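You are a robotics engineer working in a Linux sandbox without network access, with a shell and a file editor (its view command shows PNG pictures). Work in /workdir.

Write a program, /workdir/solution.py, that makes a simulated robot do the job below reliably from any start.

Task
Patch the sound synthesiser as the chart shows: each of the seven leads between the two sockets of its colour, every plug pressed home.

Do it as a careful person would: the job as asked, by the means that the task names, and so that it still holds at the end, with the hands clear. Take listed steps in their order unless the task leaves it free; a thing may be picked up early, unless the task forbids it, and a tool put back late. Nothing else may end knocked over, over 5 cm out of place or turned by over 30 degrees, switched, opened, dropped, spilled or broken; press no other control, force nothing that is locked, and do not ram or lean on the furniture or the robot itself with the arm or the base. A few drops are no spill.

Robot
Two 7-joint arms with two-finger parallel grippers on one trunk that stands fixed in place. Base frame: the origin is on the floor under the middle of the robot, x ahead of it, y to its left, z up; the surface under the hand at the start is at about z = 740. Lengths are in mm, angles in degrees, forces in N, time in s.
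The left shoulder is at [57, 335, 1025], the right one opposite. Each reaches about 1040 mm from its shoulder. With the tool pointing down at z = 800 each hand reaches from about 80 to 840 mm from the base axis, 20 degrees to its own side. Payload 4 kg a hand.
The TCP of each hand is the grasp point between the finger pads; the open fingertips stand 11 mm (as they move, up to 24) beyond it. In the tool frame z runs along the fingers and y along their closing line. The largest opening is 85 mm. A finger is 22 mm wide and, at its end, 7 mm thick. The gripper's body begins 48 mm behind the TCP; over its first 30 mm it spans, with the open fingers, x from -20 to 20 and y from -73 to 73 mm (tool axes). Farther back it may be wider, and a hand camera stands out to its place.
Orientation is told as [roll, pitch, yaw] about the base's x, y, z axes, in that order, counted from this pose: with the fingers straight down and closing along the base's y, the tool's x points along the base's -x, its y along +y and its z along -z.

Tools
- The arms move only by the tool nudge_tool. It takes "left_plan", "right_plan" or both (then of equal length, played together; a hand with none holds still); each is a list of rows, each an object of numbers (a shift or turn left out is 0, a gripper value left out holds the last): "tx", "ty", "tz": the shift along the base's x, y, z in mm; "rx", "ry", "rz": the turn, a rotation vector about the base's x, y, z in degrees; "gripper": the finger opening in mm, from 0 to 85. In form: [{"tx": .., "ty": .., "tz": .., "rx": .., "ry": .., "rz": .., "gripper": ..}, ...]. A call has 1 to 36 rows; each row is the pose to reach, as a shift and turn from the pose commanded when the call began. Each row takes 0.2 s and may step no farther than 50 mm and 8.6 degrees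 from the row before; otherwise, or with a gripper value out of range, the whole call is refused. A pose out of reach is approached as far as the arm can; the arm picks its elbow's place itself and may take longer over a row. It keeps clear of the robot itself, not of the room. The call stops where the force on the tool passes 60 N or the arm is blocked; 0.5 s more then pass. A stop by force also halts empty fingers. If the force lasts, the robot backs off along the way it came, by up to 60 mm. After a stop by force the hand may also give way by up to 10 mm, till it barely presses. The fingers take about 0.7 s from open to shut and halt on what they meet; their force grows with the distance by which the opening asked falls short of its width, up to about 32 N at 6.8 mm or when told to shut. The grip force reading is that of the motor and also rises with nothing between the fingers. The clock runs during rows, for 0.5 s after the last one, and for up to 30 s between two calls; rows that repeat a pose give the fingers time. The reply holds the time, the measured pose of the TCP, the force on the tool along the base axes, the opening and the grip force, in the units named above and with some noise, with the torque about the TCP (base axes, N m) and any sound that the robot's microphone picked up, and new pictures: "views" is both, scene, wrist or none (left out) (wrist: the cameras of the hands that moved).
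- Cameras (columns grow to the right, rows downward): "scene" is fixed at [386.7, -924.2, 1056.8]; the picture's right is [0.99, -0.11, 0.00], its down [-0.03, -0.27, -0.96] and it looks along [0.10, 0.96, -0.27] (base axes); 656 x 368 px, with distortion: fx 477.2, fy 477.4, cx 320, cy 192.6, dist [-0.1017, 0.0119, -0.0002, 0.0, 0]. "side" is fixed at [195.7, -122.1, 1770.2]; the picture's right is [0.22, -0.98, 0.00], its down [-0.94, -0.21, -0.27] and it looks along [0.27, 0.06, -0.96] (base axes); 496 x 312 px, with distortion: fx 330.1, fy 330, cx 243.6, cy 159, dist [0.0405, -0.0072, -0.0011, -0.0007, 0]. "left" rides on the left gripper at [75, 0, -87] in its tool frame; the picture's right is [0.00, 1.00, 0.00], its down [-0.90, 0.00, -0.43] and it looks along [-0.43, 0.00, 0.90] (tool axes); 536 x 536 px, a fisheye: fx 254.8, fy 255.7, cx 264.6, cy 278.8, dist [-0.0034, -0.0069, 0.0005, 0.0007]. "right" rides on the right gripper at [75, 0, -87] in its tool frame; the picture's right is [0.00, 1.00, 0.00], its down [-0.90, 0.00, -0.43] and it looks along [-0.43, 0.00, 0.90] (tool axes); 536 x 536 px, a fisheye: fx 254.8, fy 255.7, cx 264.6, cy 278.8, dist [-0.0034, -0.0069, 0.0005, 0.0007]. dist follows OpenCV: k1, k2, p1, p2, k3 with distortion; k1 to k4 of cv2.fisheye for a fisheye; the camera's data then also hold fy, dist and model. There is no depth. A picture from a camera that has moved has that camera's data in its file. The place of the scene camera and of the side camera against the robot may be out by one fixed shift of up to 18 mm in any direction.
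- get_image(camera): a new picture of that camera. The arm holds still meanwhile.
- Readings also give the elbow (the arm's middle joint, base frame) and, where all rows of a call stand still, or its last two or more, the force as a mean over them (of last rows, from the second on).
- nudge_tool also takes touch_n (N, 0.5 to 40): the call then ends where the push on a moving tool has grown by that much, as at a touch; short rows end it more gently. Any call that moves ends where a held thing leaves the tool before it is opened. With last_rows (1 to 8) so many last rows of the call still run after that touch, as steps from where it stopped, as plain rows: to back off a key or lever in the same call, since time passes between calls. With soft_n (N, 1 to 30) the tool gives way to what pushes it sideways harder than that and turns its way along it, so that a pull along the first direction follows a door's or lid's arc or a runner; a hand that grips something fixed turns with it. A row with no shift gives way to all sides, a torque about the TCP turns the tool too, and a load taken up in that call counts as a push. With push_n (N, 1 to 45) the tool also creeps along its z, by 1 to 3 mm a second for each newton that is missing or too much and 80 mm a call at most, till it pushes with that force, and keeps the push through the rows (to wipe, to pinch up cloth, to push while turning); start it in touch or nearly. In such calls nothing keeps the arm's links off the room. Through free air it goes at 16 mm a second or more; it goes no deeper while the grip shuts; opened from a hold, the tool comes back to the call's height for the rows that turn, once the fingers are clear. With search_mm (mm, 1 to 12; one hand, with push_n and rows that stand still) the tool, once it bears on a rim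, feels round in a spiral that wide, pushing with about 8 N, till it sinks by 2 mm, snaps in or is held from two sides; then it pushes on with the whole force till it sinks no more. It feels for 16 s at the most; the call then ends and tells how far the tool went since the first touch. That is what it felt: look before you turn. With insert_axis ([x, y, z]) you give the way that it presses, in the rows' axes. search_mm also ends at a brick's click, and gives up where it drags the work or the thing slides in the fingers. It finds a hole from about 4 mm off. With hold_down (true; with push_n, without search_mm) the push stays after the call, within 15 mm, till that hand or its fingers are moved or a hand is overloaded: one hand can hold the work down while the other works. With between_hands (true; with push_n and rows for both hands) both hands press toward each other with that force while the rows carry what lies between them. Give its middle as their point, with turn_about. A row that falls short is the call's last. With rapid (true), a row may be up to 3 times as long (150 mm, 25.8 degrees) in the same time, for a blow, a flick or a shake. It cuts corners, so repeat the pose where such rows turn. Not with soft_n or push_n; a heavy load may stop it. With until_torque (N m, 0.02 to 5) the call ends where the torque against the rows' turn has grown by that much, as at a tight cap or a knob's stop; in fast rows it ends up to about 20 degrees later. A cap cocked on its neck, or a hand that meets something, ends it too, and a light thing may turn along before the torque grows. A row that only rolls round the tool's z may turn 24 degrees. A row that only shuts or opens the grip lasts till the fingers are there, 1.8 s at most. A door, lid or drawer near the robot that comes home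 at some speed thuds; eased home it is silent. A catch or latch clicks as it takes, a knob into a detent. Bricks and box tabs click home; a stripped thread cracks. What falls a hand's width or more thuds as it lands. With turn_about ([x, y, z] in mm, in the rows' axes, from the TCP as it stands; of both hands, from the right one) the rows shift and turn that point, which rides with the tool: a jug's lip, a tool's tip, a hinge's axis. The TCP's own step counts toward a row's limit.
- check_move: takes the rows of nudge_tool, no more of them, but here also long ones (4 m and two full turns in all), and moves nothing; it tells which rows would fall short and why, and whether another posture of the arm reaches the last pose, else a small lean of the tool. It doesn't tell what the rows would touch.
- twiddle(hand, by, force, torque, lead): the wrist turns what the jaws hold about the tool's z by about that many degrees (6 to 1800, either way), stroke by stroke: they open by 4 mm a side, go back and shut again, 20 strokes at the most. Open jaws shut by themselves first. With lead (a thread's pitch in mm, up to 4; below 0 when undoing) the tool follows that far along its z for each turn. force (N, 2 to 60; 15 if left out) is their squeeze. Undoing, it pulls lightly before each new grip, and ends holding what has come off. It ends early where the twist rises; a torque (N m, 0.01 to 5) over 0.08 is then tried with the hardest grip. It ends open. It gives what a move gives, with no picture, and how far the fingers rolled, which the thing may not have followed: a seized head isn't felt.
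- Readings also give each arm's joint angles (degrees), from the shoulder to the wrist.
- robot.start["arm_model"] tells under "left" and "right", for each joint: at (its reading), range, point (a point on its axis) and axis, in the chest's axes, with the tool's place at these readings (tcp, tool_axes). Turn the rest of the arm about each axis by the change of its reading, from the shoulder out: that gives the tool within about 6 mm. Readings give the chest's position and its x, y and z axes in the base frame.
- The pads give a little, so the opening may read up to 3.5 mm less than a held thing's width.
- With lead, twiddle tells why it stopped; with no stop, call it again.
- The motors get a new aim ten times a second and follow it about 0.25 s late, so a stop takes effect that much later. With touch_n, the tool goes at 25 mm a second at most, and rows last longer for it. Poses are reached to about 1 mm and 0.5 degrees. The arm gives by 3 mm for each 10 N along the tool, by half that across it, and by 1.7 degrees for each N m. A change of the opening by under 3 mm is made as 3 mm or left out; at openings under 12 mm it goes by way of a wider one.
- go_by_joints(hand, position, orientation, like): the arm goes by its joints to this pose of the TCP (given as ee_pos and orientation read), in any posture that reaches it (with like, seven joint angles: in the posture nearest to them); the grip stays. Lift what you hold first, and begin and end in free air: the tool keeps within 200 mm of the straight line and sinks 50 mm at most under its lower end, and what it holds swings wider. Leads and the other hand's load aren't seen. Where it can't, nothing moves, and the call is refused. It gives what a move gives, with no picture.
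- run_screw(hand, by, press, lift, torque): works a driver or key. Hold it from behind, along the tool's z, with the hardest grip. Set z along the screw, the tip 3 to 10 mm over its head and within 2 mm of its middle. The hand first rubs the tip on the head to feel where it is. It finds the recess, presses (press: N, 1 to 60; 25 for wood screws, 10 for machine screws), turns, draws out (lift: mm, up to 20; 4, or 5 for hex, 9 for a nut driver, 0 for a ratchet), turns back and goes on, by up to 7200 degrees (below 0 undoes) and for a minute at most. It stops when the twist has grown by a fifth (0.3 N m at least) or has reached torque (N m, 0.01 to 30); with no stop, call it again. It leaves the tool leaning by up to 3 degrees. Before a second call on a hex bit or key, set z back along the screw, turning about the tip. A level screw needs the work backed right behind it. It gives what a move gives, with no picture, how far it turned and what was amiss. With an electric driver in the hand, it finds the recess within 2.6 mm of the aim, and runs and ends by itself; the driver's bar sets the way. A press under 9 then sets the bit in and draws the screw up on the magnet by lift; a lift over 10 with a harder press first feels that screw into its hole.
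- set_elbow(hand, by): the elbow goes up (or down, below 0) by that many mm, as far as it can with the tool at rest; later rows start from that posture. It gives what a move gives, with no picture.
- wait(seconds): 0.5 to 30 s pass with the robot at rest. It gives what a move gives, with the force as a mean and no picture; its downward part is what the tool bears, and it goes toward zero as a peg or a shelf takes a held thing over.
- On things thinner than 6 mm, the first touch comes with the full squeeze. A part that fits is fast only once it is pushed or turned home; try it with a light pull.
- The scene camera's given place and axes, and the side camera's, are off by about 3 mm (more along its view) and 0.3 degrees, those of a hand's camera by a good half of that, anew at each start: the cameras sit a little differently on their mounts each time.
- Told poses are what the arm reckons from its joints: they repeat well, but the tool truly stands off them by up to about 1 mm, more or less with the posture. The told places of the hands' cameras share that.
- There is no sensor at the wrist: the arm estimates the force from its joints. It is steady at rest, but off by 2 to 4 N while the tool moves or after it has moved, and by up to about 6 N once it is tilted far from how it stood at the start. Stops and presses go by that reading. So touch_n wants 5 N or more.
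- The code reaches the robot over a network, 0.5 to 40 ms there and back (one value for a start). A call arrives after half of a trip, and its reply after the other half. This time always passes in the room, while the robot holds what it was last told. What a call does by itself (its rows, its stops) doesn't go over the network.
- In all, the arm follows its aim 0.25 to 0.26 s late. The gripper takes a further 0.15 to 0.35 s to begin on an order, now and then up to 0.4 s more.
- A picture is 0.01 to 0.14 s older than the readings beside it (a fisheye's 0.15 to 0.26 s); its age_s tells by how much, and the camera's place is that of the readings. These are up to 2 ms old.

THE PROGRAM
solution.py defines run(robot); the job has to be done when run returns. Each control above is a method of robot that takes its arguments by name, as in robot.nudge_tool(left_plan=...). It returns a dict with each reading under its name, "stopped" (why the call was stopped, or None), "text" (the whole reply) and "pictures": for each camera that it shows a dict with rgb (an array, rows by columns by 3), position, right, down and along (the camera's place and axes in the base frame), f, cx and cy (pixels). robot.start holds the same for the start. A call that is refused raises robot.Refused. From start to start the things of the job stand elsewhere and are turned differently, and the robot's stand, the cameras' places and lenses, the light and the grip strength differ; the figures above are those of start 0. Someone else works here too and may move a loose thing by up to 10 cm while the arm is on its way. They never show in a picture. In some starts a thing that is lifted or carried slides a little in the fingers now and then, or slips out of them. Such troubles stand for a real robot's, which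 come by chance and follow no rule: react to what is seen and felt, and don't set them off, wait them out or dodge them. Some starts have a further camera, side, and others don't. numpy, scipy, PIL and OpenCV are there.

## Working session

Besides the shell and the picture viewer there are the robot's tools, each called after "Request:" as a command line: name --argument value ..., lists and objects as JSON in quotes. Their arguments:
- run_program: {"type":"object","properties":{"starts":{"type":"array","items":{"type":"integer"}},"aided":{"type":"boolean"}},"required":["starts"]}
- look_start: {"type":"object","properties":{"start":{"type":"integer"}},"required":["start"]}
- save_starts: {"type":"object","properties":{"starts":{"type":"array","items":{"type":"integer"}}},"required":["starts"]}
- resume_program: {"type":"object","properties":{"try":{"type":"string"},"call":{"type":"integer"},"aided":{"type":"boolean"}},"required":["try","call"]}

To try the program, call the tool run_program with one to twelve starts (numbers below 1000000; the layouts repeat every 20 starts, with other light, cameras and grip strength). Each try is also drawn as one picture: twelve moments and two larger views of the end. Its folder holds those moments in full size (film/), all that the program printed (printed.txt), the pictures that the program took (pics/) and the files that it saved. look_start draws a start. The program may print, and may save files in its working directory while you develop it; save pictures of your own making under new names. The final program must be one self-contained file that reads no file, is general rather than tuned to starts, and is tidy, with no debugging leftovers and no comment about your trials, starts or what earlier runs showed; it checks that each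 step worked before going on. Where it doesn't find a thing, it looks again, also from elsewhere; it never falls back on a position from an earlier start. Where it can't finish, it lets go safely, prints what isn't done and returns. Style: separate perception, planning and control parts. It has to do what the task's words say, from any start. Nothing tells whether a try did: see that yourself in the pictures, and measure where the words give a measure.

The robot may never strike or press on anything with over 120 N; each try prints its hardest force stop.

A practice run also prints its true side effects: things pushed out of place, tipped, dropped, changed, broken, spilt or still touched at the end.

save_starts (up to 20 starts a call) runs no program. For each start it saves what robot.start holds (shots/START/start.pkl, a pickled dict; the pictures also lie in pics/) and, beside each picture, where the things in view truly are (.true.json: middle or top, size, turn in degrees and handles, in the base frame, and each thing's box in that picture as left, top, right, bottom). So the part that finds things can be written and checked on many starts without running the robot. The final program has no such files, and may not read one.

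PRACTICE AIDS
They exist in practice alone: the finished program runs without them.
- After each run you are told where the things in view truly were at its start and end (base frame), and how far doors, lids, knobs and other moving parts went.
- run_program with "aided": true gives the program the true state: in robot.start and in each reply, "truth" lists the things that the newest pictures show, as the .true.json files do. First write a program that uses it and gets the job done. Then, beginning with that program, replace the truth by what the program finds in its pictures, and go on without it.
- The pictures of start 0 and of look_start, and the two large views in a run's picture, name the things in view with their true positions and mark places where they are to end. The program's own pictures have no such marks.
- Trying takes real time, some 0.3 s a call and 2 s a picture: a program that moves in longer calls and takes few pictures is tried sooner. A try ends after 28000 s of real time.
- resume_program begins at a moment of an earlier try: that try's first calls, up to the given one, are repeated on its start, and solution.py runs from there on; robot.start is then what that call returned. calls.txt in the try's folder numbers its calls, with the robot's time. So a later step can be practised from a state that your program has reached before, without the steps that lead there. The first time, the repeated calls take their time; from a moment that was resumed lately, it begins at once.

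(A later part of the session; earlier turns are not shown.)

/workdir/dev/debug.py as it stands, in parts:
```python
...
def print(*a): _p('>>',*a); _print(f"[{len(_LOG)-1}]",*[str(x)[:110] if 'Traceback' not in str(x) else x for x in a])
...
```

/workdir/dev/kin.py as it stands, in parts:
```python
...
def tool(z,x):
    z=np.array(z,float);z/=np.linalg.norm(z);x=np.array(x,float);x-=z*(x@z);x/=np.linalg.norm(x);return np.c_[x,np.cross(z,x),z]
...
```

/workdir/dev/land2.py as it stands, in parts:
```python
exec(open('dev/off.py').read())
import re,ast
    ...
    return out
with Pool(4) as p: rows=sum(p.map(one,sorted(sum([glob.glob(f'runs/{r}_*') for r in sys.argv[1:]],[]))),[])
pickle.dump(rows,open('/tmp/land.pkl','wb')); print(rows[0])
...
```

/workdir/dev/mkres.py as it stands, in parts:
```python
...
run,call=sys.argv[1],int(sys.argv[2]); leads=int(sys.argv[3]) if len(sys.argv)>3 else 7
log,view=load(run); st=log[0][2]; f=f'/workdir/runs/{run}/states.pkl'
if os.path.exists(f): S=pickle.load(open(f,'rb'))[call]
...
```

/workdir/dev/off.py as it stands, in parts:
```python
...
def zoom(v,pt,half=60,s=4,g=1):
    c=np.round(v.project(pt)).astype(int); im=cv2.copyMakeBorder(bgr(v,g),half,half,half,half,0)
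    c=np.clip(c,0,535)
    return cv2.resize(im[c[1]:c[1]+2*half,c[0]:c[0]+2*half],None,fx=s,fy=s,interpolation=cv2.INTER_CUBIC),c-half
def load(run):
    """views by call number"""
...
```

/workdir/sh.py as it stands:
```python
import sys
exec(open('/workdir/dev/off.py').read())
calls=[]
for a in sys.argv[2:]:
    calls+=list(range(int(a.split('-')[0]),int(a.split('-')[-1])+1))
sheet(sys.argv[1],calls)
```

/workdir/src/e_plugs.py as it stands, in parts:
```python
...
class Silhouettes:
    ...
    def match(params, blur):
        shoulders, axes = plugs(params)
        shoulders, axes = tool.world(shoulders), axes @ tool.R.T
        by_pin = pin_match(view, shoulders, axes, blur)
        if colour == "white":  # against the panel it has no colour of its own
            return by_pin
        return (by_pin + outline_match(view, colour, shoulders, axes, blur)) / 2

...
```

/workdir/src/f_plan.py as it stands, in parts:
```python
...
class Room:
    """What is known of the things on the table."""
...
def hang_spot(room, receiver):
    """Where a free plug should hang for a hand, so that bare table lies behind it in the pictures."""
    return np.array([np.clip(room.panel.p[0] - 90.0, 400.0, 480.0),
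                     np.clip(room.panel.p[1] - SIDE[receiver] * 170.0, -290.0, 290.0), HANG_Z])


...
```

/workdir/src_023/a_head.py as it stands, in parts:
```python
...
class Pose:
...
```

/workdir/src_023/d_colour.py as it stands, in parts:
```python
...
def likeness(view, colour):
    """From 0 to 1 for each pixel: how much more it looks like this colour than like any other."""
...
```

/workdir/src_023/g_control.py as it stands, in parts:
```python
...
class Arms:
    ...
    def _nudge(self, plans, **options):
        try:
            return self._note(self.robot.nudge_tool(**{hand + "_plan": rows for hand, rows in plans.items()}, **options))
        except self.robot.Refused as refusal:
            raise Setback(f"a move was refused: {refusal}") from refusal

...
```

Request:
run_program --starts '[3,6,9,13]' --aided true

```text
start 3: the program ran to its end; ended at 1413 s after 1058 calls; force stops 0; side effects: none; picture: runs/025_start3/film.png
truly, at the start (base frame, mm): red patch lead middle [526.0, 231.0, 742.0]; red plug middle [552.0, 130.0, 746.0], turned 24.0 degrees; red plug middle [589.0, 148.0, 746.0], turned -152.0 degrees; yellow patch lead middle [465.0, -464.0, 742.0]; yellow plug middle [455.0, -360.0, 746.0], turned 174.0 degrees; yellow plug middle [497.0, -365.0, 746.0], turned 174.0 degrees; green patch lead middle [392.0, 230.0, 742.0]; green plug middle [363.0, 130.0, 746.0], turned -5.0 degrees; green plug middle [404.0, 126.0, 746.0], turned -5.0 degrees; blue patch lead middle [559.0, -471.0, 742.0]; blue plug middle [568.0, -367.0, 746.0], turned -17.0 degrees; blue plug middle [608.0, -379.0, 746.0], turned -16.0 degrees; orange patch lead middle [318.0, -196.0, 742.0]; orange plug middle [360.0, -101.0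, 746.0], turned -36.0 degrees; orange plug middle [394.0, -125.0, 746.0], turned -36.0 degrees; purple patch lead middle [456.0, 262.0, 744.0]
truly, at the end (base frame, mm): red patch lead middle [593.0, 8.0, 802.0]; red plug middle [544.0, 25.0, 795.0], turned -91.0 degrees; red plug middle [552.0, -28.0, 795.0], turned 61.0 degrees; yellow patch lead middle [586.0, -27.0, 823.0]; yellow plug middle [559.0, -81.0, 795.0], turned 115.0 degrees; yellow plug middle [518.0, -33.0, 795.0], turned -99.0 degrees; green patch lead middle [561.0, -96.0, 829.0]; green plug middle [484.0, -38.0, 795.0], turned 12.0 degrees; green plug middle [541.0, -193.0, 795.0], turned 144.0 degrees; blue patch lead middle [565.0, -52.0, 831.0]; blue plug middle [534.0, -140.0, 795.0], turned 143.0 degrees; blue plug middle [510.0, 21.0, 795.0], turned -135.0 degrees; orange patch lead middle [501.0, -112.0, 819.0]; orange plug middle [526.0, -86.0, 795.0], turned -66.0 degrees; orange plug middle [567.0, -135.0, 795.0], turned 53.0 degrees; purple patch lead middle [577.0, -135.0, 829.0]
[45] red lead: no plug was found hanging from the lead
[48] red lead: no part of the lead lies within reach
[236] orange lead: no plug was found hanging from the lead
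[344] blue lead: no plug was found hanging from the lead
[532] green lead: no plug was found hanging from the lead
[648] white lead: no plug was found hanging from the lead
[701] white lead: no plug was found hanging from the lead
[762] white lead: no plug was found hanging from the lead
[820] white lead: no plug was found hanging from the lead
[901] white lead: the left hand fell short by 56 mm and 4 degrees
[915] white lead: the left hand fell short by 57 mm and 5 degrees
[929] white lead: the left hand fell short by 56 mm and 4 degrees
[1001] white lead: the plug moved as it was taken
[1018] white lead: the plug moved as it was taken
[1057] All seven leads are patched.

start 6: the program ran to its end; ended at 984 s after 707 calls; force stops 0; side effects: none; picture: runs/025_start6/film.png
truly, at the start (base frame, mm): red patch lead middle [722.0, 163.0, 742.0]; red plug middle [656.0, 83.0, 746.0], turned 152.0 degrees; red plug middle [693.0, 63.0, 746.0], turned -28.0 degrees; yellow patch lead middle [444.0, -385.0, 742.0]; yellow plug middle [420.0, -281.0, 746.0], turned 160.0 degrees; yellow plug middle [459.0, -295.0, 746.0], turned -20.0 degrees; green patch lead middle [474.0, 192.0, 742.0]; green plug middle [429.0, 98.0, 746.0], turned -15.0 degrees; green plug middle [469.0, 87.0, 746.0], turned -15.0 degrees; blue patch lead middle [708.0, -401.0, 742.0]; blue plug middle [742.0, -303.0, 746.0], turned -31.0 degrees; blue plug middle [778.0, -325.0, 746.0], turned -31.0 degrees; orange patch lead middle [418.0, -114.0, 742.0]; orange plug middle [443.0, -13.0, 746.0], turned 154.0 degrees; orange plug middle [481.0, -31.0, 746.0], turned 155.0 degrees; purple patch lead middle [555.0, 215.0, 742.0]
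truly, at the end (base frame, mm): red patch lead middle [668.0, -73.0, 808.0]; red plug middle [624.0, -86.0, 795.0], turned -31.0 degrees; red plug middle [626.0, -32.0, 795.0], turned 29.0 degrees; yellow patch lead middle [645.0, -83.0, 829.0]; yellow plug middle [623.0, -140.0, 795.0], turned -128.0 degrees; yellow plug middle [590.0, -85.0, 795.0], turned -57.0 degrees; green patch lead middle [622.0, -154.0, 837.0]; green plug middle [557.0, -84.0, 795.0], turned 8.0 degrees; green plug middle [585.0, -247.0, 795.0], turned 144.0 degrees; blue patch lead middle [645.0, -117.0, 834.0]; blue plug middle [587.0, -193.0, 795.0], turned 43.0 degrees; blue plug middle [592.0, -31.0, 795.0], turned -11.0 degrees; orange patch lead middle [556.0, -161.0, 820.0]; orange plug middle [589.0, -139.0, 795.0], turned -98.0 degrees; orange plug middle [621.0, -194.0, 795.0], turned 59.0 degrees; purple patch lead middle [632.0, -193.0, 835.0]
[42] red lead: no plug was found hanging from the lead
[226] orange lead: no plug was found hanging from the lead
[330] blue lead: no plug was found hanging from the lead
[336] blue lead: no part of the lead lies within reach
[509] green lead: no plug was found hanging from the lead
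[625] white lead: no plug was found hanging from the lead
[707] All seven leads are patched.

start 9: the program ran to its end; ended at 1707 s after 1320 calls; force stops 0; side effects: none; picture: runs/025_start9/film.png
truly, at the start (base frame, mm): red patch lead middle [645.0, 184.0, 742.0]; red plug middle [641.0, 80.0, 746.0], turned -170.0 degrees; red plug middle [683.0, 87.0, 746.0], turned 10.0 degrees; yellow patch lead middle [463.0, -443.0, 742.0]; yellow plug middle [404.0, -357.0, 746.0], turned -157.0 degrees; yellow plug middle [442.0, -341.0, 746.0], turned -157.0 degrees; green patch lead middle [271.0, 243.0, 742.0]; green plug middle [289.0, 141.0, 746.0], turned 22.0 degrees; green plug middle [328.0, 156.0, 746.0], turned 21.0 degrees; blue patch lead middle [576.0, -464.0, 742.0]; blue plug middle [543.0, -365.0, 746.0], turned 7.0 degrees; blue plug middle [585.0, -360.0, 746.0], turned 7.0 degrees; orange patch lead middle [265.0, -172.0, 742.0]; orange plug middle [290.0, -70.0, 746.0], turned -26.0 degrees; orange plug middle [328.0, -89.0, 746.0], turned -26.0 degrees; purple patch lead middle [408.0, 232.0, 742.0]
truly, at the end (base frame, mm): red patch lead middle [543.0, 9.0, 815.0]; red plug middle [482.0, 25.0, 795.0], turned -69.0 degrees; red plug middle [490.0, -28.0, 795.0], turned 8.0 degrees; yellow patch lead middle [521.0, -22.0, 833.0]; yellow plug middle [497.0, -82.0, 795.0], turned 115.0 degrees; yellow plug middle [456.0, -33.0, 795.0], turned -102.0 degrees; green patch lead middle [497.0, -96.0, 834.0]; green plug middle [423.0, -37.0, 795.0], turned 9.0 degrees; green plug middle [478.0, -193.0, 795.0], turned 164.0 degrees; blue patch lead middle [512.0, -52.0, 836.0]; blue plug middle [471.0, -140.0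, 795.0], turned 87.0 degrees; blue plug middle [449.0, 21.0, 795.0], turned -45.0 degrees; orange patch lead middle [523.0, -84.0, 812.0]; orange plug middle [505.0, -135.0, 795.0], turned 135.0 degrees; orange plug middle [464.0, -86.0, 795.0], turned -135.0 degrees; purple patch lead middle [515.0, -134.0, 822.0]
[44] red lead: no plug was found hanging from the lead
[47] red lead: no part of the lead lies within reach
[227] orange lead: no plug was found hanging from the lead
[335] blue lead: no plug was found hanging from the lead
[338] blue lead: no part of the lead lies within reach
[525] green lead: no plug was found hanging from the lead
[599] white lead: the fingers came down on something
[609] white lead: the fingers came down on something
[654] white lead: no plug was found hanging from the lead
[659] white lead: the lead isn't where it was
[732] white lead: the left fingers missed, and shut to 6.3 mm
[739] white lead: the left fingers missed, and shut to 0.0 mm
[775] white lead: the plug moved as it was taken
[788] white lead: the plug moved as it was taken
[878] white lead: the plug moved as it was taken
[913] white lead: the plug moved as it was taken
[946] white lead: the plug moved as it was taken
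[993] white lead: no plug was found hanging from the lead
[1063] white lead: no plug was found hanging from the lead
[1122] white lead: no plug was found hanging from the lead
[1133] white lead: the left fingers missed, and shut to 0.8 mm
[1187] white lead: no plug was found hanging from the lead
[1227] white lead: the left hand fell short by 60 mm and 3 degrees
[1257] white lead: the left hand fell short by 64 mm and 8 degrees
[1320] white lead: no plug was found hanging from the lead
[1320] dev abort

start 13: the program ran to its end; ended at 1284 s after 1031 calls; force stops 0; side effects: none; picture: runs/025_start13/film.png
truly, at the start (base frame, mm): red patch lead middle [616.0, 232.0, 742.0]; red plug middle [602.0, 128.0, 746.0], turned -176.0 degrees; red plug middle [644.0, 132.0, 746.0], turned 4.0 degrees; yellow patch lead middle [422.0, -451.0, 742.0]; yellow plug middle [391.0, -352.0, 746.0], turned -174.0 degrees; yellow plug middle [433.0, -347.0, 746.0], turned -174.0 degrees; green patch lead middle [214.0, 255.0, 742.0]; green plug middle [237.0, 153.0, 746.0], turned 25.0 degrees; green plug middle [275.0, 170.0, 746.0], turned 24.0 degrees; blue patch lead middle [579.0, -465.0, 742.0]; blue plug middle [521.0, -378.0, 746.0], turned 22.0 degrees; blue plug middle [560.0, -363.0, 746.0], turned 22.0 degrees; orange patch lead middle [369.0, -104.0, 742.0]; orange plug middle [319.0, -17.0, 746.0], turned -153.0 degrees; orange plug middle [356.0, 2.0, 746.0], turned 28.0 degrees; purple patch lead middle [377.0, 280.0, 742.0]
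truly, at the end (base frame, mm): red patch lead middle [544.0, 9.0, 806.0]; red plug middle [496.0, 30.0, 795.0], turned -95.0 degrees; red plug middle [497.0, -24.0, 795.0], turned 54.0 degrees; yellow patch lead middle [531.0, -25.0, 832.0]; yellow plug middle [499.0, -78.0, 795.0], turned 119.0 degrees; yellow plug middle [463.0, -25.0, 795.0], turned -110.0 degrees; green patch lead middle [493.0, -98.0, 838.0]; green plug middle [429.0, -26.0, 795.0], turned -146.0 degrees; green plug middle [468.0, -187.0, 795.0], turned 140.0 degrees; blue patch lead middle [594.0, -369.0, 763.0]; blue plug middle [515.0, -322.0, 748.0], turned -96.0 degrees; blue plug middle [521.0, -301.0, 746.0], turned -131.0 degrees; orange patch lead middle [518.0, -83.0, 812.0]; orange plug middle [500.0, -132.0, 795.0], turned 125.0 degrees; orange plug middle [465.0, -79.0, 795.0], turned -164.0 degrees; purple patch lead middle [506.0, -126.0, 817.0]
[44] red lead: no plug was found hanging from the lead
[51] red lead: the plug isn't where it was
[237] orange lead: no plug was found hanging from the lead
[342] blue lead: no plug was found hanging from the lead
[345] blue lead: no part of the lead lies within reach
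[357] blue lead: no part of the lead lies within reach
[369] blue lead: no part of the lead lies within reach
[372] blue lead: no part of the lead lies within reach
[384] blue lead: no part of the lead lies within reach
[396] blue lead: no part of the lead lies within reach
[399] blue lead: no part of the lead lies within reach
[411] blue lead: no part of the lead lies within reach
[420] blue lead: no part of the lead lies within reach
[423] blue lead: no part of the lead lies within reach
[435] blue lead: no part of the lead lies within reach
[447] blue lead: no part of the lead lies within reach
[450] blue lead: no part of the lead lies within reach
[462] blue lead: no part of the lead lies within reach
[581] green lead: no plug was found hanging from the lead
[623] green lead: the left hand fell short by 146 mm and 27 degrees
[699] white lead: no plug was found hanging from the lead
[735] white lead: the left hand fell short by 58 mm and 1 degrees
[765] white lead: the left hand fell short by 166 mm and 40 degrees
[824] white lead: no plug was found hanging from the lead
[882] white lead: no plug was found hanging from the lead
[893] white lead: the right fingers missed, and shut to 0.0 mm
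[960] white lead: the left hand fell short by 57 mm and 1 degrees
[1016] white lead: the plug has shifted in the fingers
[1027] blue lead: no part of the lead lies within reach
[1030] blue lead: no part of the lead lies within reach
[1030] dev abort
```

```bash
cd /workdir; grep -A130 'DROP white' runs/025_start3/trace.txt | grep -v swing | cut -c1-150 | head -110
```

```text
[614|843] DROP white
[615|844]   ! thud, thud 
[619|846]    hanging_plug None
[623|850]    hanging_plug None
[627|856]    hanging_plug 1 0.61 off [28.9 -2.6 -0.9] tilt 28 
[631|859]    hanging_plug 1 0.71 off [31.5 29.4 -2. ] tilt 4 
[635|862]    hanging_plug 1 0.71 off [31.5 29.4 -2. ] tilt 4 
[635|862]    hanging_plug None
[639|867]    hanging_plug None
[643|871]    hanging_plug None
[643|871] put_down white
[645|881]    take_posture right [ -58   47 -131   80   45  112  175]
[648|889] >> white lead: no plug was found hanging from the lead
[648|889] pick_up white
[648|889] survey white
[658|902]    close_on right w 11.2 f 40.9 [-14.   -0.   19.1] -90 at [ 448.3 -307.5  745.5]
[659|905] hand_over white right
[664|915]    hanging_plug 1 0.81 off [ 3.1 15.9  4.2] tilt 9 
[668|918]    hanging_plug 1 0.82 off [ 5.9 20.6  4.9] tilt 7 
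[668|918]    hanging_plug 2 0.85 off [-0.3 23.2  8.3] tilt 3 
[668|918]    air_grasps gap 150 rpy [  4. -36. -39.]
[670|922]    close_on left w 11.2 f 41.1 [ 8.8  0.  32.5] 36 at [ 439.3 -260.7  883.3]
[671|922]    held_plug 0.68 [ 8.8  0.  32.5] 36.2 -> [ 8.8  0.1 32.8] 35.5 
[671|922] hand_over white left
[678|933]    hanging_plug None
[682|937]    hanging_plug None
[686|943]    hanging_plug 1 0.59 off [-39.9  51.2  -1.9] tilt 3 
[690|946]    hanging_plug 1 0.72 off [29.2 19.1 -5.1] tilt 7 
[690|946]    hanging_plug None
[694|951]    hanging_plug None
[698|955]    hanging_plug None
[698|955] put_down white
[701|962] >> white lead: no plug was found hanging from the lead
[701|962] pick_up white
[701|962] survey white
[704|964]    lying_stretches [382.3  85.6 741.6] 0.93 62 [360.3  65.6 741.6] 0.88 89
[704|964]    lying_stretches 
[707|972]    lying_stretches [456.3  77.6 741.6] 0.99 66 [366.3  93.6 741.6] 0.99 62
[711|978]    close_on left w 2.8 f 41.2 [13.9  0.  22.7] 90 at [396.3  49.6 741.6]
[712|982] hand_over white left
[714|985]    take_posture left [ 12  24 -50  61  18 102 -75]
[719|996]    hanging_plug None
[723|1000]    hanging_plug None
[727|1006]    hanging_plug 1 0.60 off [-43.5  34.5   3. ] tilt 16 
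[731|1009]    hanging_plug None
[735|1013]    hanging_plug 1 0.59 off [ 16.8 -28.9   0.1] tilt 17 
[735|1013]    hanging_plug None
[739|1018]    hanging_plug 1 0.58 off [-29.9  31.9   0.2] tilt 33 
[743|1022]    hanging_plug None
[747|1026]    hanging_plug 1 0.58 off [-28.9  34.6  -1.3] tilt 34 
[751|1029]    hanging_plug 1 0.71 off [56.5 27.2  1.6] tilt 6 
[755|1033]    hanging_plug 1 0.71 off [54.3 26.9  2.1] tilt 4 
[755|1033]    hanging_plug None
[755|1033] put_down white
[757|1037]    take_posture left [-31  20 -90  93  26  74 156]
[759|1039]    take_posture right [ 33  38 -72 106  72  82  60]
[762|1047] >> white lead: no plug was found hanging from the lead
[762|1047] pick_up white
[762|1047] survey white
[765|1049]    lying_stretches [424.5 181.5 741.6] 0.98 64 [442.5 167.5 741.6] 0.93 48
[765|1049]    lying_stretches 
[767|1054]    lying_stretches [436.5 171.5 741.6] 0.96 53 [364.5 129.5 741.6] 0.81 47
[771|1061]    close_on left w 2.4 f 40.3 [14.  -0.  23.1] 90 at [436.5 171.5 741.6]
[772|1064] hand_over white left
[774|1066]    take_posture left [-13  21 -57  67  17 100   2]
[779|1076]    hanging_plug None
[783|1080]    hanging_plug None
[787|1086]    hanging_plug None
[791|1089]    hanging_plug 1 0.59 off [-41.2  43.8  -0.7] tilt 10 
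[795|1093]    hanging_plug 1 0.77 off [ 2.6 29.4  3.3] tilt 33 
[799|1096]    hanging_plug 1 0.65 off [23.4 14.  -4.1] tilt 23 
[799|1096]    hanging_plug None
[803|1102]    hanging_plug 1 0.58 off [-27.5  37.6  -2.7] tilt 35 
[807|1105]    hanging_plug None
[811|1109]    hanging_plug 1 0.58 off [-27.9  37.9  -2.2] tilt 33 
[815|1112]    hanging_plug 1 0.64 off [ 30.6 -52.7   6.6] tilt 12 
[815|1112]    hanging_plug None
[815|1112] put_down white
[817|1116]    take_posture left [-34  22 -91  84  23  81 175]
[820|1125] >> white lead: no plug was found hanging from the lead
[820|1125] pick_up white
[820|1125] survey white
[831|1140]    close_on left w 11.2 f 41.1 [14.5  0.  19.6] 90 at [386.  126.8 745.5]
[832|1144] hand_over white left
[834|1148]    take_posture left [-10  18 -63  72  16 100 -44]
[839|1158]    hanging_plug 1 0.68 off [-24.2  58.3  -6.5] tilt 27 
[843|1162]    hanging_plug 1 0.71 off [-28.3   8.1   6.5] tilt 38 
[847|1165]    hanging_plug 1 0.74 off [ 66.  -12.5  -0.3] tilt 22 
[851|1168]    hanging_plug 1 0.75 off [ 65.2 -12.7  -0.1] tilt 22 
[851|1168]    hanging_plug None
[855|1174]    hanging_plug 1 0.60 off [-43.5 -38.6  -8.2] tilt 34 
[859|1177]    hanging_plug 1 0.65 off [-39.7  46.6  -2.9] tilt 7 
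[863|1181]    hanging_plug 1 0.72 off [ 43.6  17.4 -12.1] tilt 4 
[867|1185]    hanging_plug 1 0.71 off [ 41.4  17.1 -11.1] tilt 5 
[867|1185]    hanging_plug None
[871|1190]    hanging_plug 1 0.63 off [-34.7 -14.1   2.3] tilt 35 
[875|1194]    hanging_plug 1 0.63 off [-32.4  -8.1  -1.3] tilt 36 
[879|1197]    hanging_plug 1 0.73 off [-20.   -5.2  -9.1] tilt 25 
[879|1197]    hanging_plug 2 0.69 off [-31.3  -6.9  -2.7] tilt 34 
[879|1197]    air_grasps gap 167 rpy [-32. -48.  67.]
[881|1202]    close_on right w 11.2 f 40.7 [ 7.8 -0.  33.6] 26 at [408.2  49.2 887.3]
```

```bash
cd /workdir && python3 sh.py 025_start3 650-700
```

```text
(no output)
```

```bash
cd /workdir && python3 sh.py 025_start3 655 678 686 690 694 719 731 743 779 795 839 847
```

```text
(no output)
```

View /workdir/v/a.png

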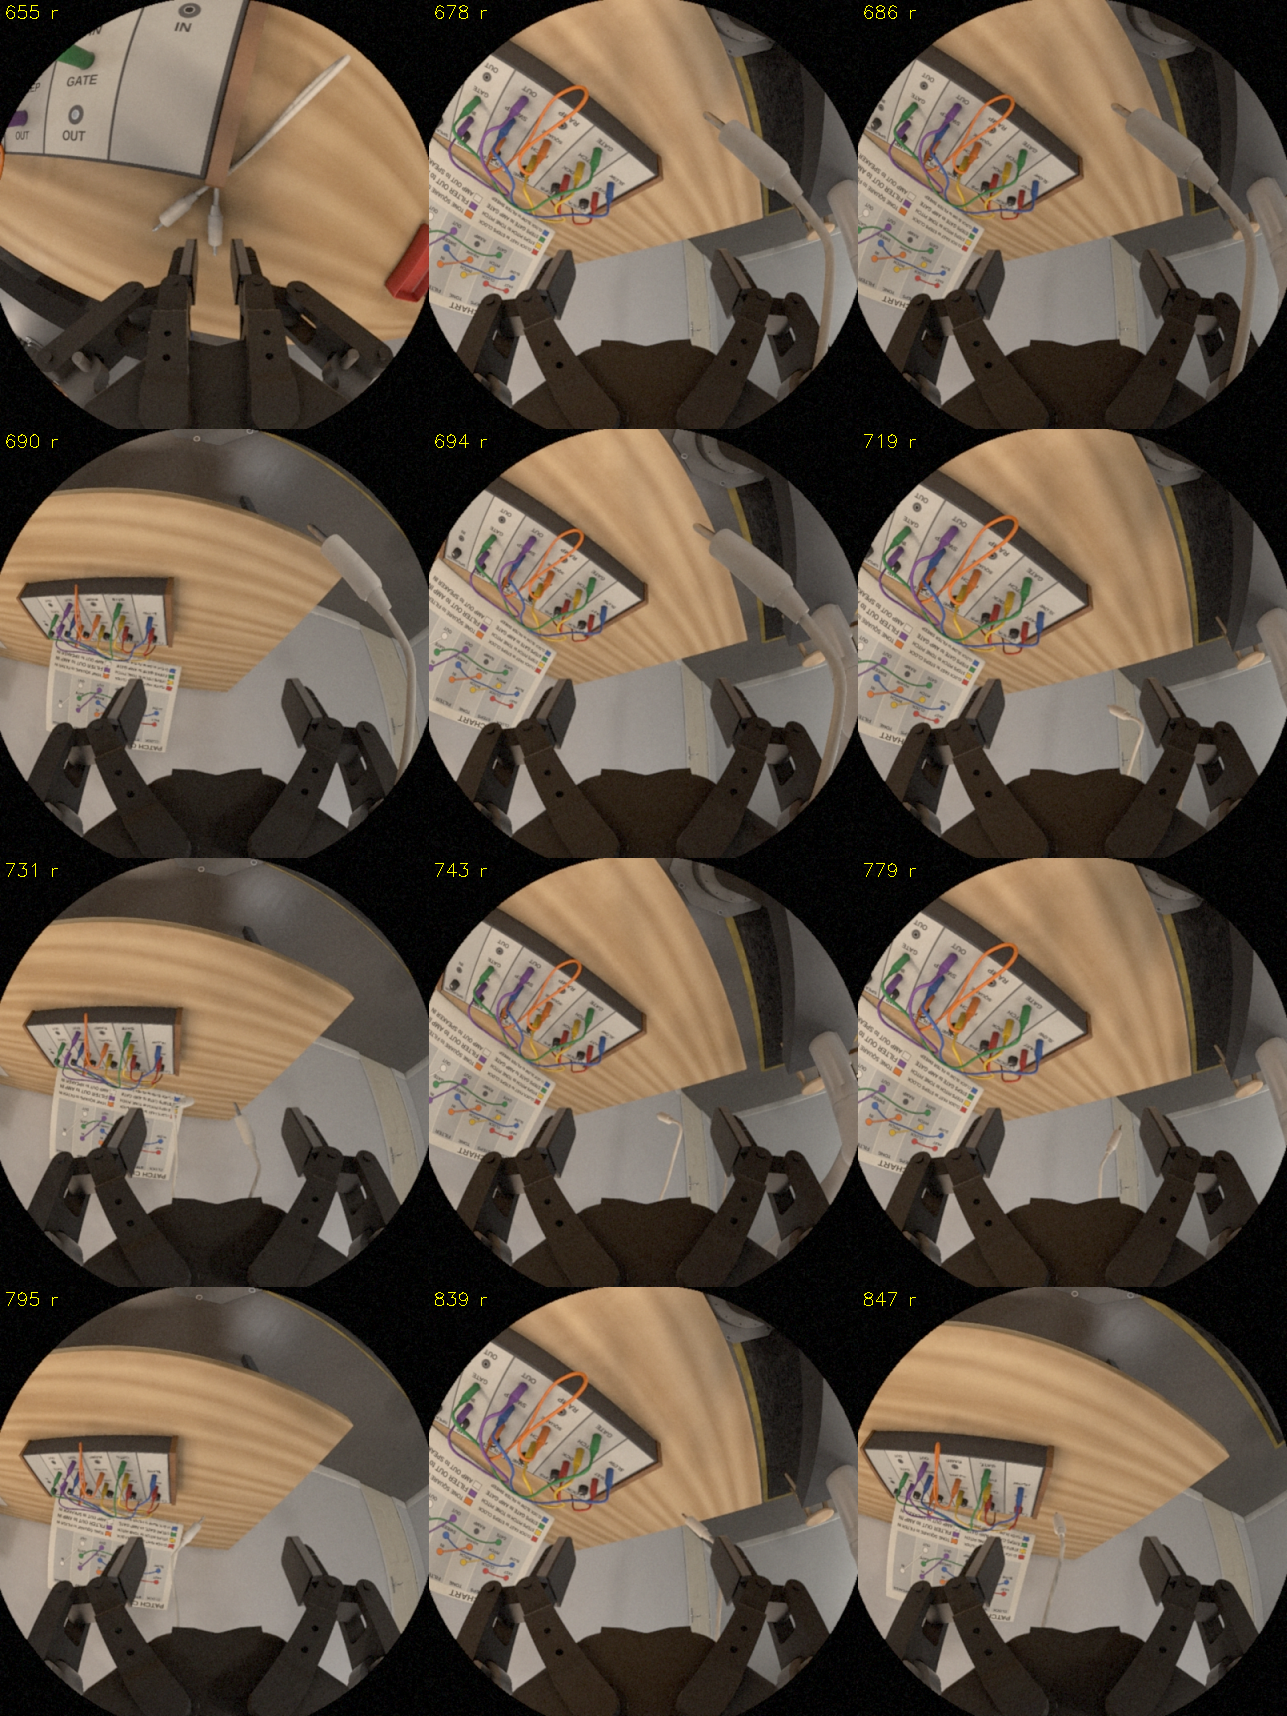

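```bash
cd /workdir && grep -h '>>' runs/023_start38/trace.txt | head -3 | cut -c1-120; grep -l thud runs/0{19,22,23,24}*/trace.txt; grep -h 'shifted in' runs/0{16,17,18,19,22,23,24}*/trace.txt | cut -c1-80; for r in 3 9 13; do grep -B5 'fell short' runs/025_start$r/trace.txt | grep -v swing | cut -c1-150 | head -24; done; python3 sh.py 025_start13 343-372
```

```text
[316|443] >> purple lead: the panel isn't to be seen
[318|445] >> purple lead: the panel isn't to be seen
[320|446] >> purple lead: the panel isn't to be seen
runs/019_start30/trace.txt
[621|848] >> white lead: the plug has shifted in the fingers
[514|708] >> white lead: the plug has shifted in the fingers
[531|724] >> white lead: the plug has shifted in the fingers
[593|807] >> white lead: the plug has shifted in the fingers
[396|540] >> green lead: the plug has shifted in the fingers
[47|70] >> red lead: the plug has shifted in the fingers
[899|1223]    hanging_plug 1 0.72 off [ 26.8 -31.5  -2.5] tilt 44 
[899|1223]    hanging_plug 2 0.92 off [ -1.4 -21.8  12.3] tilt 44 
[899|1223]    air_grasps gap 115 rpy [ 36. -45. -39.]
[901|1226] >> white lead: the left hand fell short by 56 mm and 4 degrees
--
[913|1238]    hanging_plug 1 0.72 off [ 34.7 -33.   -6.4] tilt 42 
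[913|1238]    hanging_plug 2 0.93 off [ -1.2 -21.6  12.3] tilt 43 
[913|1238]    air_grasps gap 114 rpy [ 37. -45. -40.]
[915|1242] >> white lead: the left hand fell short by 57 mm and 5 degrees
--
[927|1254]    hanging_plug 1 0.73 off [ 30.  -31.   -3.9] tilt 42 
[927|1254]    hanging_plug 2 0.94 off [ -1.1 -21.6  12. ] tilt 43 
[927|1254]    air_grasps gap 113 rpy [ 37. -45. -40.]
[929|1257] >> white lead: the left hand fell short by 56 mm and 4 degrees
[1225|1592]    hanging_plug 1 0.80 off [-71.6  -5.7 -11.3] tilt 29 
[1225|1592]    hanging_plug 2 0.94 off [-52.2 -13.8 -22.9] tilt 53 
[1225|1592]    air_grasps gap 15 rpy [  0. -23.   6.]
[1227|1596] >> white lead: the left hand fell short by 60 mm and 3 degrees
--
[1255|1624]    hanging_plug 1 0.79 off [-77.4 -14.4  -5.6] tilt 27 
[1255|1624]    hanging_plug 2 0.94 off [-48.5 -26.3 -21.7] tilt 53 
[1255|1624]    air_grasps gap 9 rpy [  0. -10.   6.]
[1257|1627] >> white lead: the left hand fell short by 64 mm and 8 degrees
[618|780]    hanging_plug 2 0.97 off [-16.6 -27.6   9.6] tilt 33 err [ 3.7  1.1 -0.9] tilt 34/-141
[618|780]    air_grasps gap 162 rpy [ 37. -45.  32.]
[620|785]    close_on right w 11.2 f 22.1 [ 9.4  0.  31.9] 35 at [383.4  35.6 884.6]
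[621|785]    held_plug 0.84 [ 9.4  0.  31.9] 34.8 -> [10.3 -0.2 32.9] 35.5 err [ 0.9  2.3 -0.3] tilt 29/-143
[621|785] plug_in green right (4, 1)
[623|789] >> green lead: the left hand fell short by 146 mm and 27 degrees
--
[733|931]    hanging_plug 1 0.61 off [-55.1  45.3  -0. ] tilt 20 
[733|931]    hanging_plug 2 0.72 off [  1.7  18.5 -38.3] tilt 13 
[733|931]    air_grasps gap 143 rpy [ 16. -35.  -3.]
[735|934] >> white lead: the left hand fell short by 58 mm and 1 degrees
--
[759|959]    hanging_plug None
[763|963]    hanging_plug 1 0.62 off [-70.5 -11.2   0.7] tilt 6 
[763|963]    hanging_plug None
[765|965] >> white lead: the left hand fell short by 166 mm and 40 degrees
--
[958|1208]    hanging_plug 1 0.62 off [-6.6  3.8  1.1] tilt 27 
[958|1208]    hanging_plug 2 0.76 off [-1.   3.  -2.1] tilt 36 
[958|1208]    air_grasps gap 28 rpy [ 14. -30.  -1.]
[960|1211] >> white lead: the left hand fell short by 57 mm and 1 degrees
```

View /workdir/v/a.png

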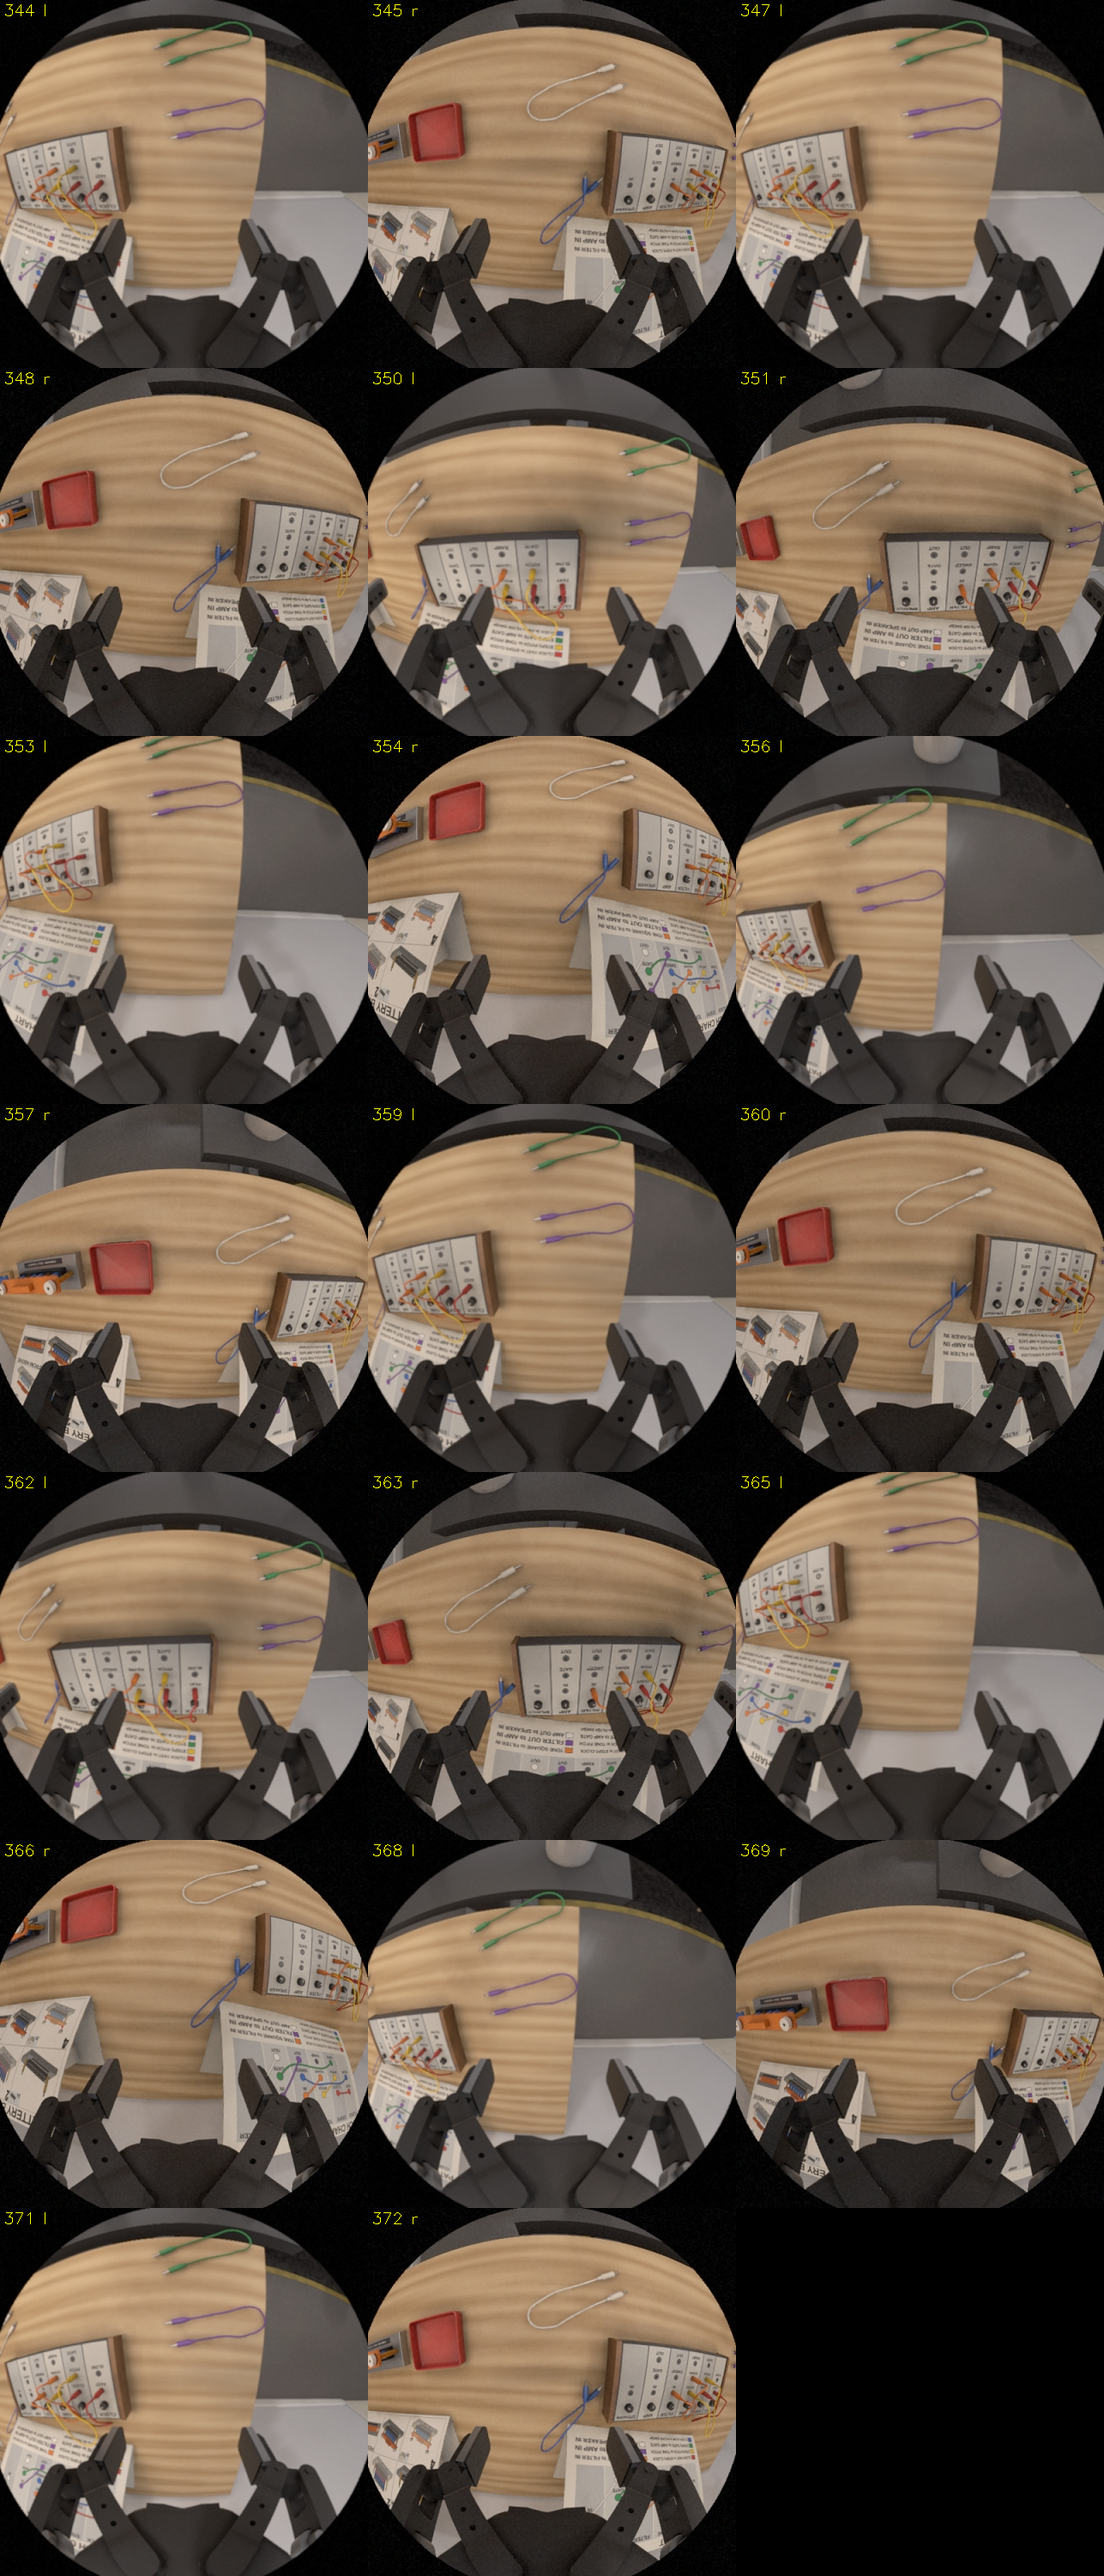

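```bash
cd /workdir && cat runs/0{19,22,23,24}*/trace.txt | python3 -c "
import sys,re,numpy as np,collections
S=collections.defaultdict(list); c=None; none=collections.Counter()
for l in sys.stdin:
    if m:=re.search(r'hand_over (\w+)',l): c=m[1]; first=True
    if m:=re.search(r'hanging_plug 2 ([\d.]+)',l): S[c].append(float(m[1]))
    if 'hanging_plug None' in l: none[c]+=1
for c,v in S.items(): print(c,len(v),np.sort(v)[:8],np.median(v),none[c])
"; cat runs/025*/trace.txt | grep -o 'hanging_plug 2 0.[678].*' | cut -c1-70 | head -30; sed -n '/^def woodenness/,/^$/p' src/*.py; grep -B2 -A2 'hanging_plug None' runs/0{22,23,24}*/trace.txt | cut -c6-120 | head -20
```

```text
red 42 [0.85 0.9  0.92 0.93 0.94 0.94 0.95 0.96] 0.985 0
yellow 40 [0.88 0.89 0.92 0.93 0.94 0.95 0.95 0.95] 0.995 0
orange 42 [0.87 0.9  0.91 0.92 0.92 0.95 0.95 0.95] 0.99 0
blue 40 [0.86 0.87 0.87 0.9  0.91 0.91 0.91 0.92] 0.955 0
purple 39 [0.85 0.91 0.92 0.92 0.93 0.93 0.94 0.94] 0.99 0
green 40 [0.8  0.83 0.87 0.87 0.89 0.89 0.91 0.92] 0.97 11
white 46 [0.69 0.7  0.7  0.71 0.72 0.73 0.73 0.73] 0.795 4
hanging_plug 2 0.89 off [ 7.7 14.7  1.5] tilt 8 err [ 0.3 -0.  -0.5] t
hanging_plug 2 0.72 off [  1.7  18.5 -38.3] tilt 13 
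hanging_plug 2 0.71 off [ -5.7  17.2 -36.4] tilt 5 
hanging_plug 2 0.77 off [-37.4  -8.7  18.3] tilt 27 
hanging_plug 2 0.76 off [-1.   3.  -2.1] tilt 36 
hanging_plug 2 0.71 off [  0.4   0.4 -28.3] tilt 41 
hanging_plug 2 0.88 off [ 1.5 -1.3  5.8] tilt 42 err [ 0.8 -0.4 -0.4] 
hanging_plug 2 0.85 off [-0.3 23.2  8.3] tilt 3 
hanging_plug 2 0.69 off [-31.3  -6.9  -2.7] tilt 34 
hanging_plug 2 0.84 off [ -0.7 -17.6  -1.5] tilt 32 
hanging_plug 2 0.85 off [ -1.8 -18.8  -1.1] tilt 32 
hanging_plug 2 0.79 off [ -8.8 -14.3  -2.4] tilt 31 
hanging_plug 2 0.75 off [-40.2  -8.7  25.8] tilt 8 err [ 2.4 -0.8 -1.2
hanging_plug 2 0.77 off [ -6.5 -32.7  -6.9] tilt 26 
hanging_plug 2 0.75 off [-8.   8.3 13. ] tilt 1 
hanging_plug 2 0.77 off [-15.2 -22.4  -3.3] tilt 26 
hanging_plug 2 0.88 off [-35.2  23.3 -13.5] tilt 51 
hanging_plug 2 0.74 off [-36.6  -8.3  15.9] tilt 53 
hanging_plug 2 0.70 off [-26.7 -27.   18.7] tilt 46 
hanging_plug 2 0.81 off [-28.   -1.6  -1.3] tilt 53 
hanging_plug 2 0.76 off [-26.5  -0.7  -0.7] tilt 55 
hanging_plug 2 0.71 off [-20.4  -2.9  -1.3] tilt 50 
def woodenness(view, points):
    """The share of the points in each set that show bare wood."""
    return (np.linalg.norm(view.sample(tint_map(view), points), axis=-1) < 0.17).mean(axis=-1)

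023_start38/trace.txt-[407|554]    hanging_plug 1 0.96 off [-8.3 -3.4  0.2] tilt 41 err [17.3  4.5 -8.1] tilt 42/14
023_start38/trace.txt-[407|554]    swing 0.5
023_start38/trace.txt:[407|554]    hanging_plug None
023_start38/trace.txt:[411|560]    hanging_plug None
023_start38/trace.txt:[415|563]    hanging_plug None
023_start38/trace.txt-[419|569]    hanging_plug 1 0.58 off [-26.3  -5.2  -4.9] tilt 4 err [-0.2  1.   2.1] tilt 42/
023_start38/trace.txt-[419|569]    swing 0.9
023_start38/trace.txt:[423|573]    hanging_plug None
023_start38/trace.txt:[427|576]    hanging_plug None
023_start38/trace.txt-[427|576] put_down green
023_start38/trace.txt-[430|584] >> green lead: no plug was found hanging from the lead
```

```bash
cd /workdir && cat src/d_colour.py | head -75; cat > dev/white.py <<'EOF'
exec(open('dev/off.py').read())
import re
rows=[]
for d in sorted(sum([glob.glob(f'runs/{r}_*') for r in ('019','022','023','024')],[])):
    c=None; L=open(d+'/trace.txt').read().split('\n'); ones=[]
    for l in L:
        if m:=re.search(r'hand_over (\w+)',l): c=m[1]; ones=[]
        if c=='white' and (m:=re.match(r'\[(\d+).*hanging_plug 1',l)): ones.append(int(m[1]))
        if c=='white' and (m:=re.match(r'\[(\d+).*hanging_plug 2 ([\d.]+) off \[(.*?)\]',l)): rows.append((float(m[2]),os.path.basename(d),ones[:],[float(x) for x in m[3].split()]))
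rows.sort(); out=[]
for s,run,ones,off in rows:
    log,view=load(run); k=ones[-1]; a=[i for i in range(k) if log[i][0]=='nudge_tool'][-1]-1
    vs=[view(a),view(k)]; S=pickle.load(open(f'runs/{run}/states.pkl','rb')); s0=S[max(i for i in S if i<k)]
    spot=hang_spot(Room(Pose(*s0['room']['panel'][1:])),vs[0].hand); out.append((run,k,s,[(log[i][2]['pictures'][v.hand],v.tool.p,v.tool.R,v.hand) for i,v in zip((a,k),vs)],a,spot,spot+off))
pickle.dump([(r[0],r[4],r[1],r[2],r[5],r[6]) for r in out],open('/tmp/white.pkl','wb'))
ims=[]
for run,k,s,_,a,spot,p in out[:8]+out[-2:]:
    log,view=load(run); row=[]
    for i in (a,k):
        v=view(i); z,c=zoom(v,p,60,2,0.8); lk=cv2.copyMakeBorder((likeness(v,'white')*255).astype(np.uint8),60,60,60,60,0)[c[1]+60:c[1]+180,c[0]+60:c[0]+180]
        row+=[z,cv2.cvtColor(cv2.resize(lk,(240,240)),cv2.COLOR_GRAY2BGR)]
    im=np.hstack(row); cv2.putText(im,f'{run} {s}',(4,18),0,.5,(0,255,255),1); ims.append(im)
cv2.imwrite('v/a.png',np.hstack([np.vstack(ims[:5]),np.vstack(ims[5:])]))
EOF
python3 dev/white.py
```

```text
# ======================================================================================
# Perception: colours
# ======================================================================================

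# Tints are (log red - log green, log blue - log green), counted from the table's wood.
WOOD_TINT = np.array([0.255, -0.335], np.float32)
TINTS = {"red": (0.70, 0.18), "yellow": (0.01, -0.72), "orange": (0.45, -0.36), "blue": (-0.47, 0.82),
         "purple": (0.14, 0.88), "green": (-0.76, -0.12), "white": (-0.18, 0.26)}
BACKGROUND_TINTS = [(0.0, 0.0), (0.08, -0.08)]


def tint_map(view):
    """Each pixel's tint, with the picture's colour cast taken out by way of the wood."""
    if "tint" not in view.maps:
        tint = view.log[..., ::2] - view.log[..., 1:2]
        lit = tint[::3, ::3][view.light[::3, ::3] > np.log(45.0)]
        wood = WOOD_TINT
        for _ in range(6):
            near = lit[np.linalg.norm(lit - wood, axis=1) < 0.13]
            wood = near.mean(axis=0) if len(near) > 300 else wood
        view.maps["tint"] = tint - wood
    return view.maps["tint"]


def likeness(view, colour):
    """From 0 to 1 for each pixel: how much more it looks like this colour than like any other."""
    if colour not in view.maps:
        tint, own = tint_map(view), np.array(TINTS[colour], np.float32)
        rivals = np.array(BACKGROUND_TINTS + [t for name, t in TINTS.items() if name != colour], np.float32)
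        ways = (own - rivals) / ((own - rivals) ** 2).sum(axis=1, keepdims=True)
        margin = (tint @ ways.T - (ways * (own + rivals) / 2).sum(axis=1)).min(axis=2)
        result = np.clip(0.5 + 1.5 * margin, 0.0, 1.0)
        if colour == "white":
            usual = np.percentile(view.light[100:-100:3, 100:-100:3], 70)
            result *= np.clip(1.0 + (view.light - usual + 0.45) / 0.35, 0.0, 1.0)
        view.maps[colour] = result.astype(np.float32)
    return view.maps[colour]


def woodenness(view, points):
    """The share of the points in each set that show bare wood."""
    return (np.linalg.norm(view.sample(tint_map(view), points), axis=-1) < 0.17).mean(axis=-1)


# ======================================================================================
# Perception: the chart
# ======================================================================================

CHART_HALF_WIDTH, CHART_LENGTH, CHART_LEAN = 215.0, 300.0, 27.0
CHART_DOTS = np.array([[63.6 * (column - 2.5), 201.0 - 40.0 * row, 0.0] for column, row in SOCKETS])


def chart_pose(x, y, z, yaw, lean):
    """The chart's frame: from the middle of its lower edge, x to the right and y up its face."""
    up = np.sin(np.radians(lean)) * heading(yaw) + np.cos(np.radians(lean)) * Z
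    right = heading(yaw - 90.0)
    return Pose(np.array([x, y, z], float), np.c_[right, up, np.cross(right, up)])


def find_chart(view, panel):
    """The pose of the chart behind the panel, from the grid of dots in its diagram."""
    paper = np.log(cv2.medianBlur(view.rgb.astype(np.uint8), 21) + np.float32(6.0))
    spots = cv2.erode(np.tanh(np.linalg.norm(view.log - paper, axis=2) / 0.6), np.ones((4, 4), np.uint8))
    spots = cv2.GaussianBlur(spots, (0, 0), 1.6) - cv2.GaussianBlur(spots, (0, 0), 6.0)

    def score(params):
        return np.array([view.sample(spots, chart_pose(*row).world(CHART_DOTS)).mean() for row in params])

    feet = panel.world(level_grid((200.0, 0.0), 140.0, 240.0, 4.0, -PANEL_HEIGHT)).reshape(-1, 3)
    starts = []
    for yaw in bearing(panel.R[:, 0]) + np.arange(-45.0, 46.0, 3.0):
        dots = chart_pose(0.0, 0.0, 0.0, yaw, CHART_LEAN).world(CHART_DOTS)
        values = view.sample(spots, feet[:, None] + dots).mean(axis=1)Traceback (most recent call last):
  File "/workdir/dev/white.py", line 13, in <module>
    vs=[view(a),view(k)]; S=pickle.load(open(f'runs/{run}/states.pkl','rb')); s0=S[max(i for i in S if i<k)]
        ~~~~^^^
  File "<string>", line 45, in view
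KeyError: 'camera'
```

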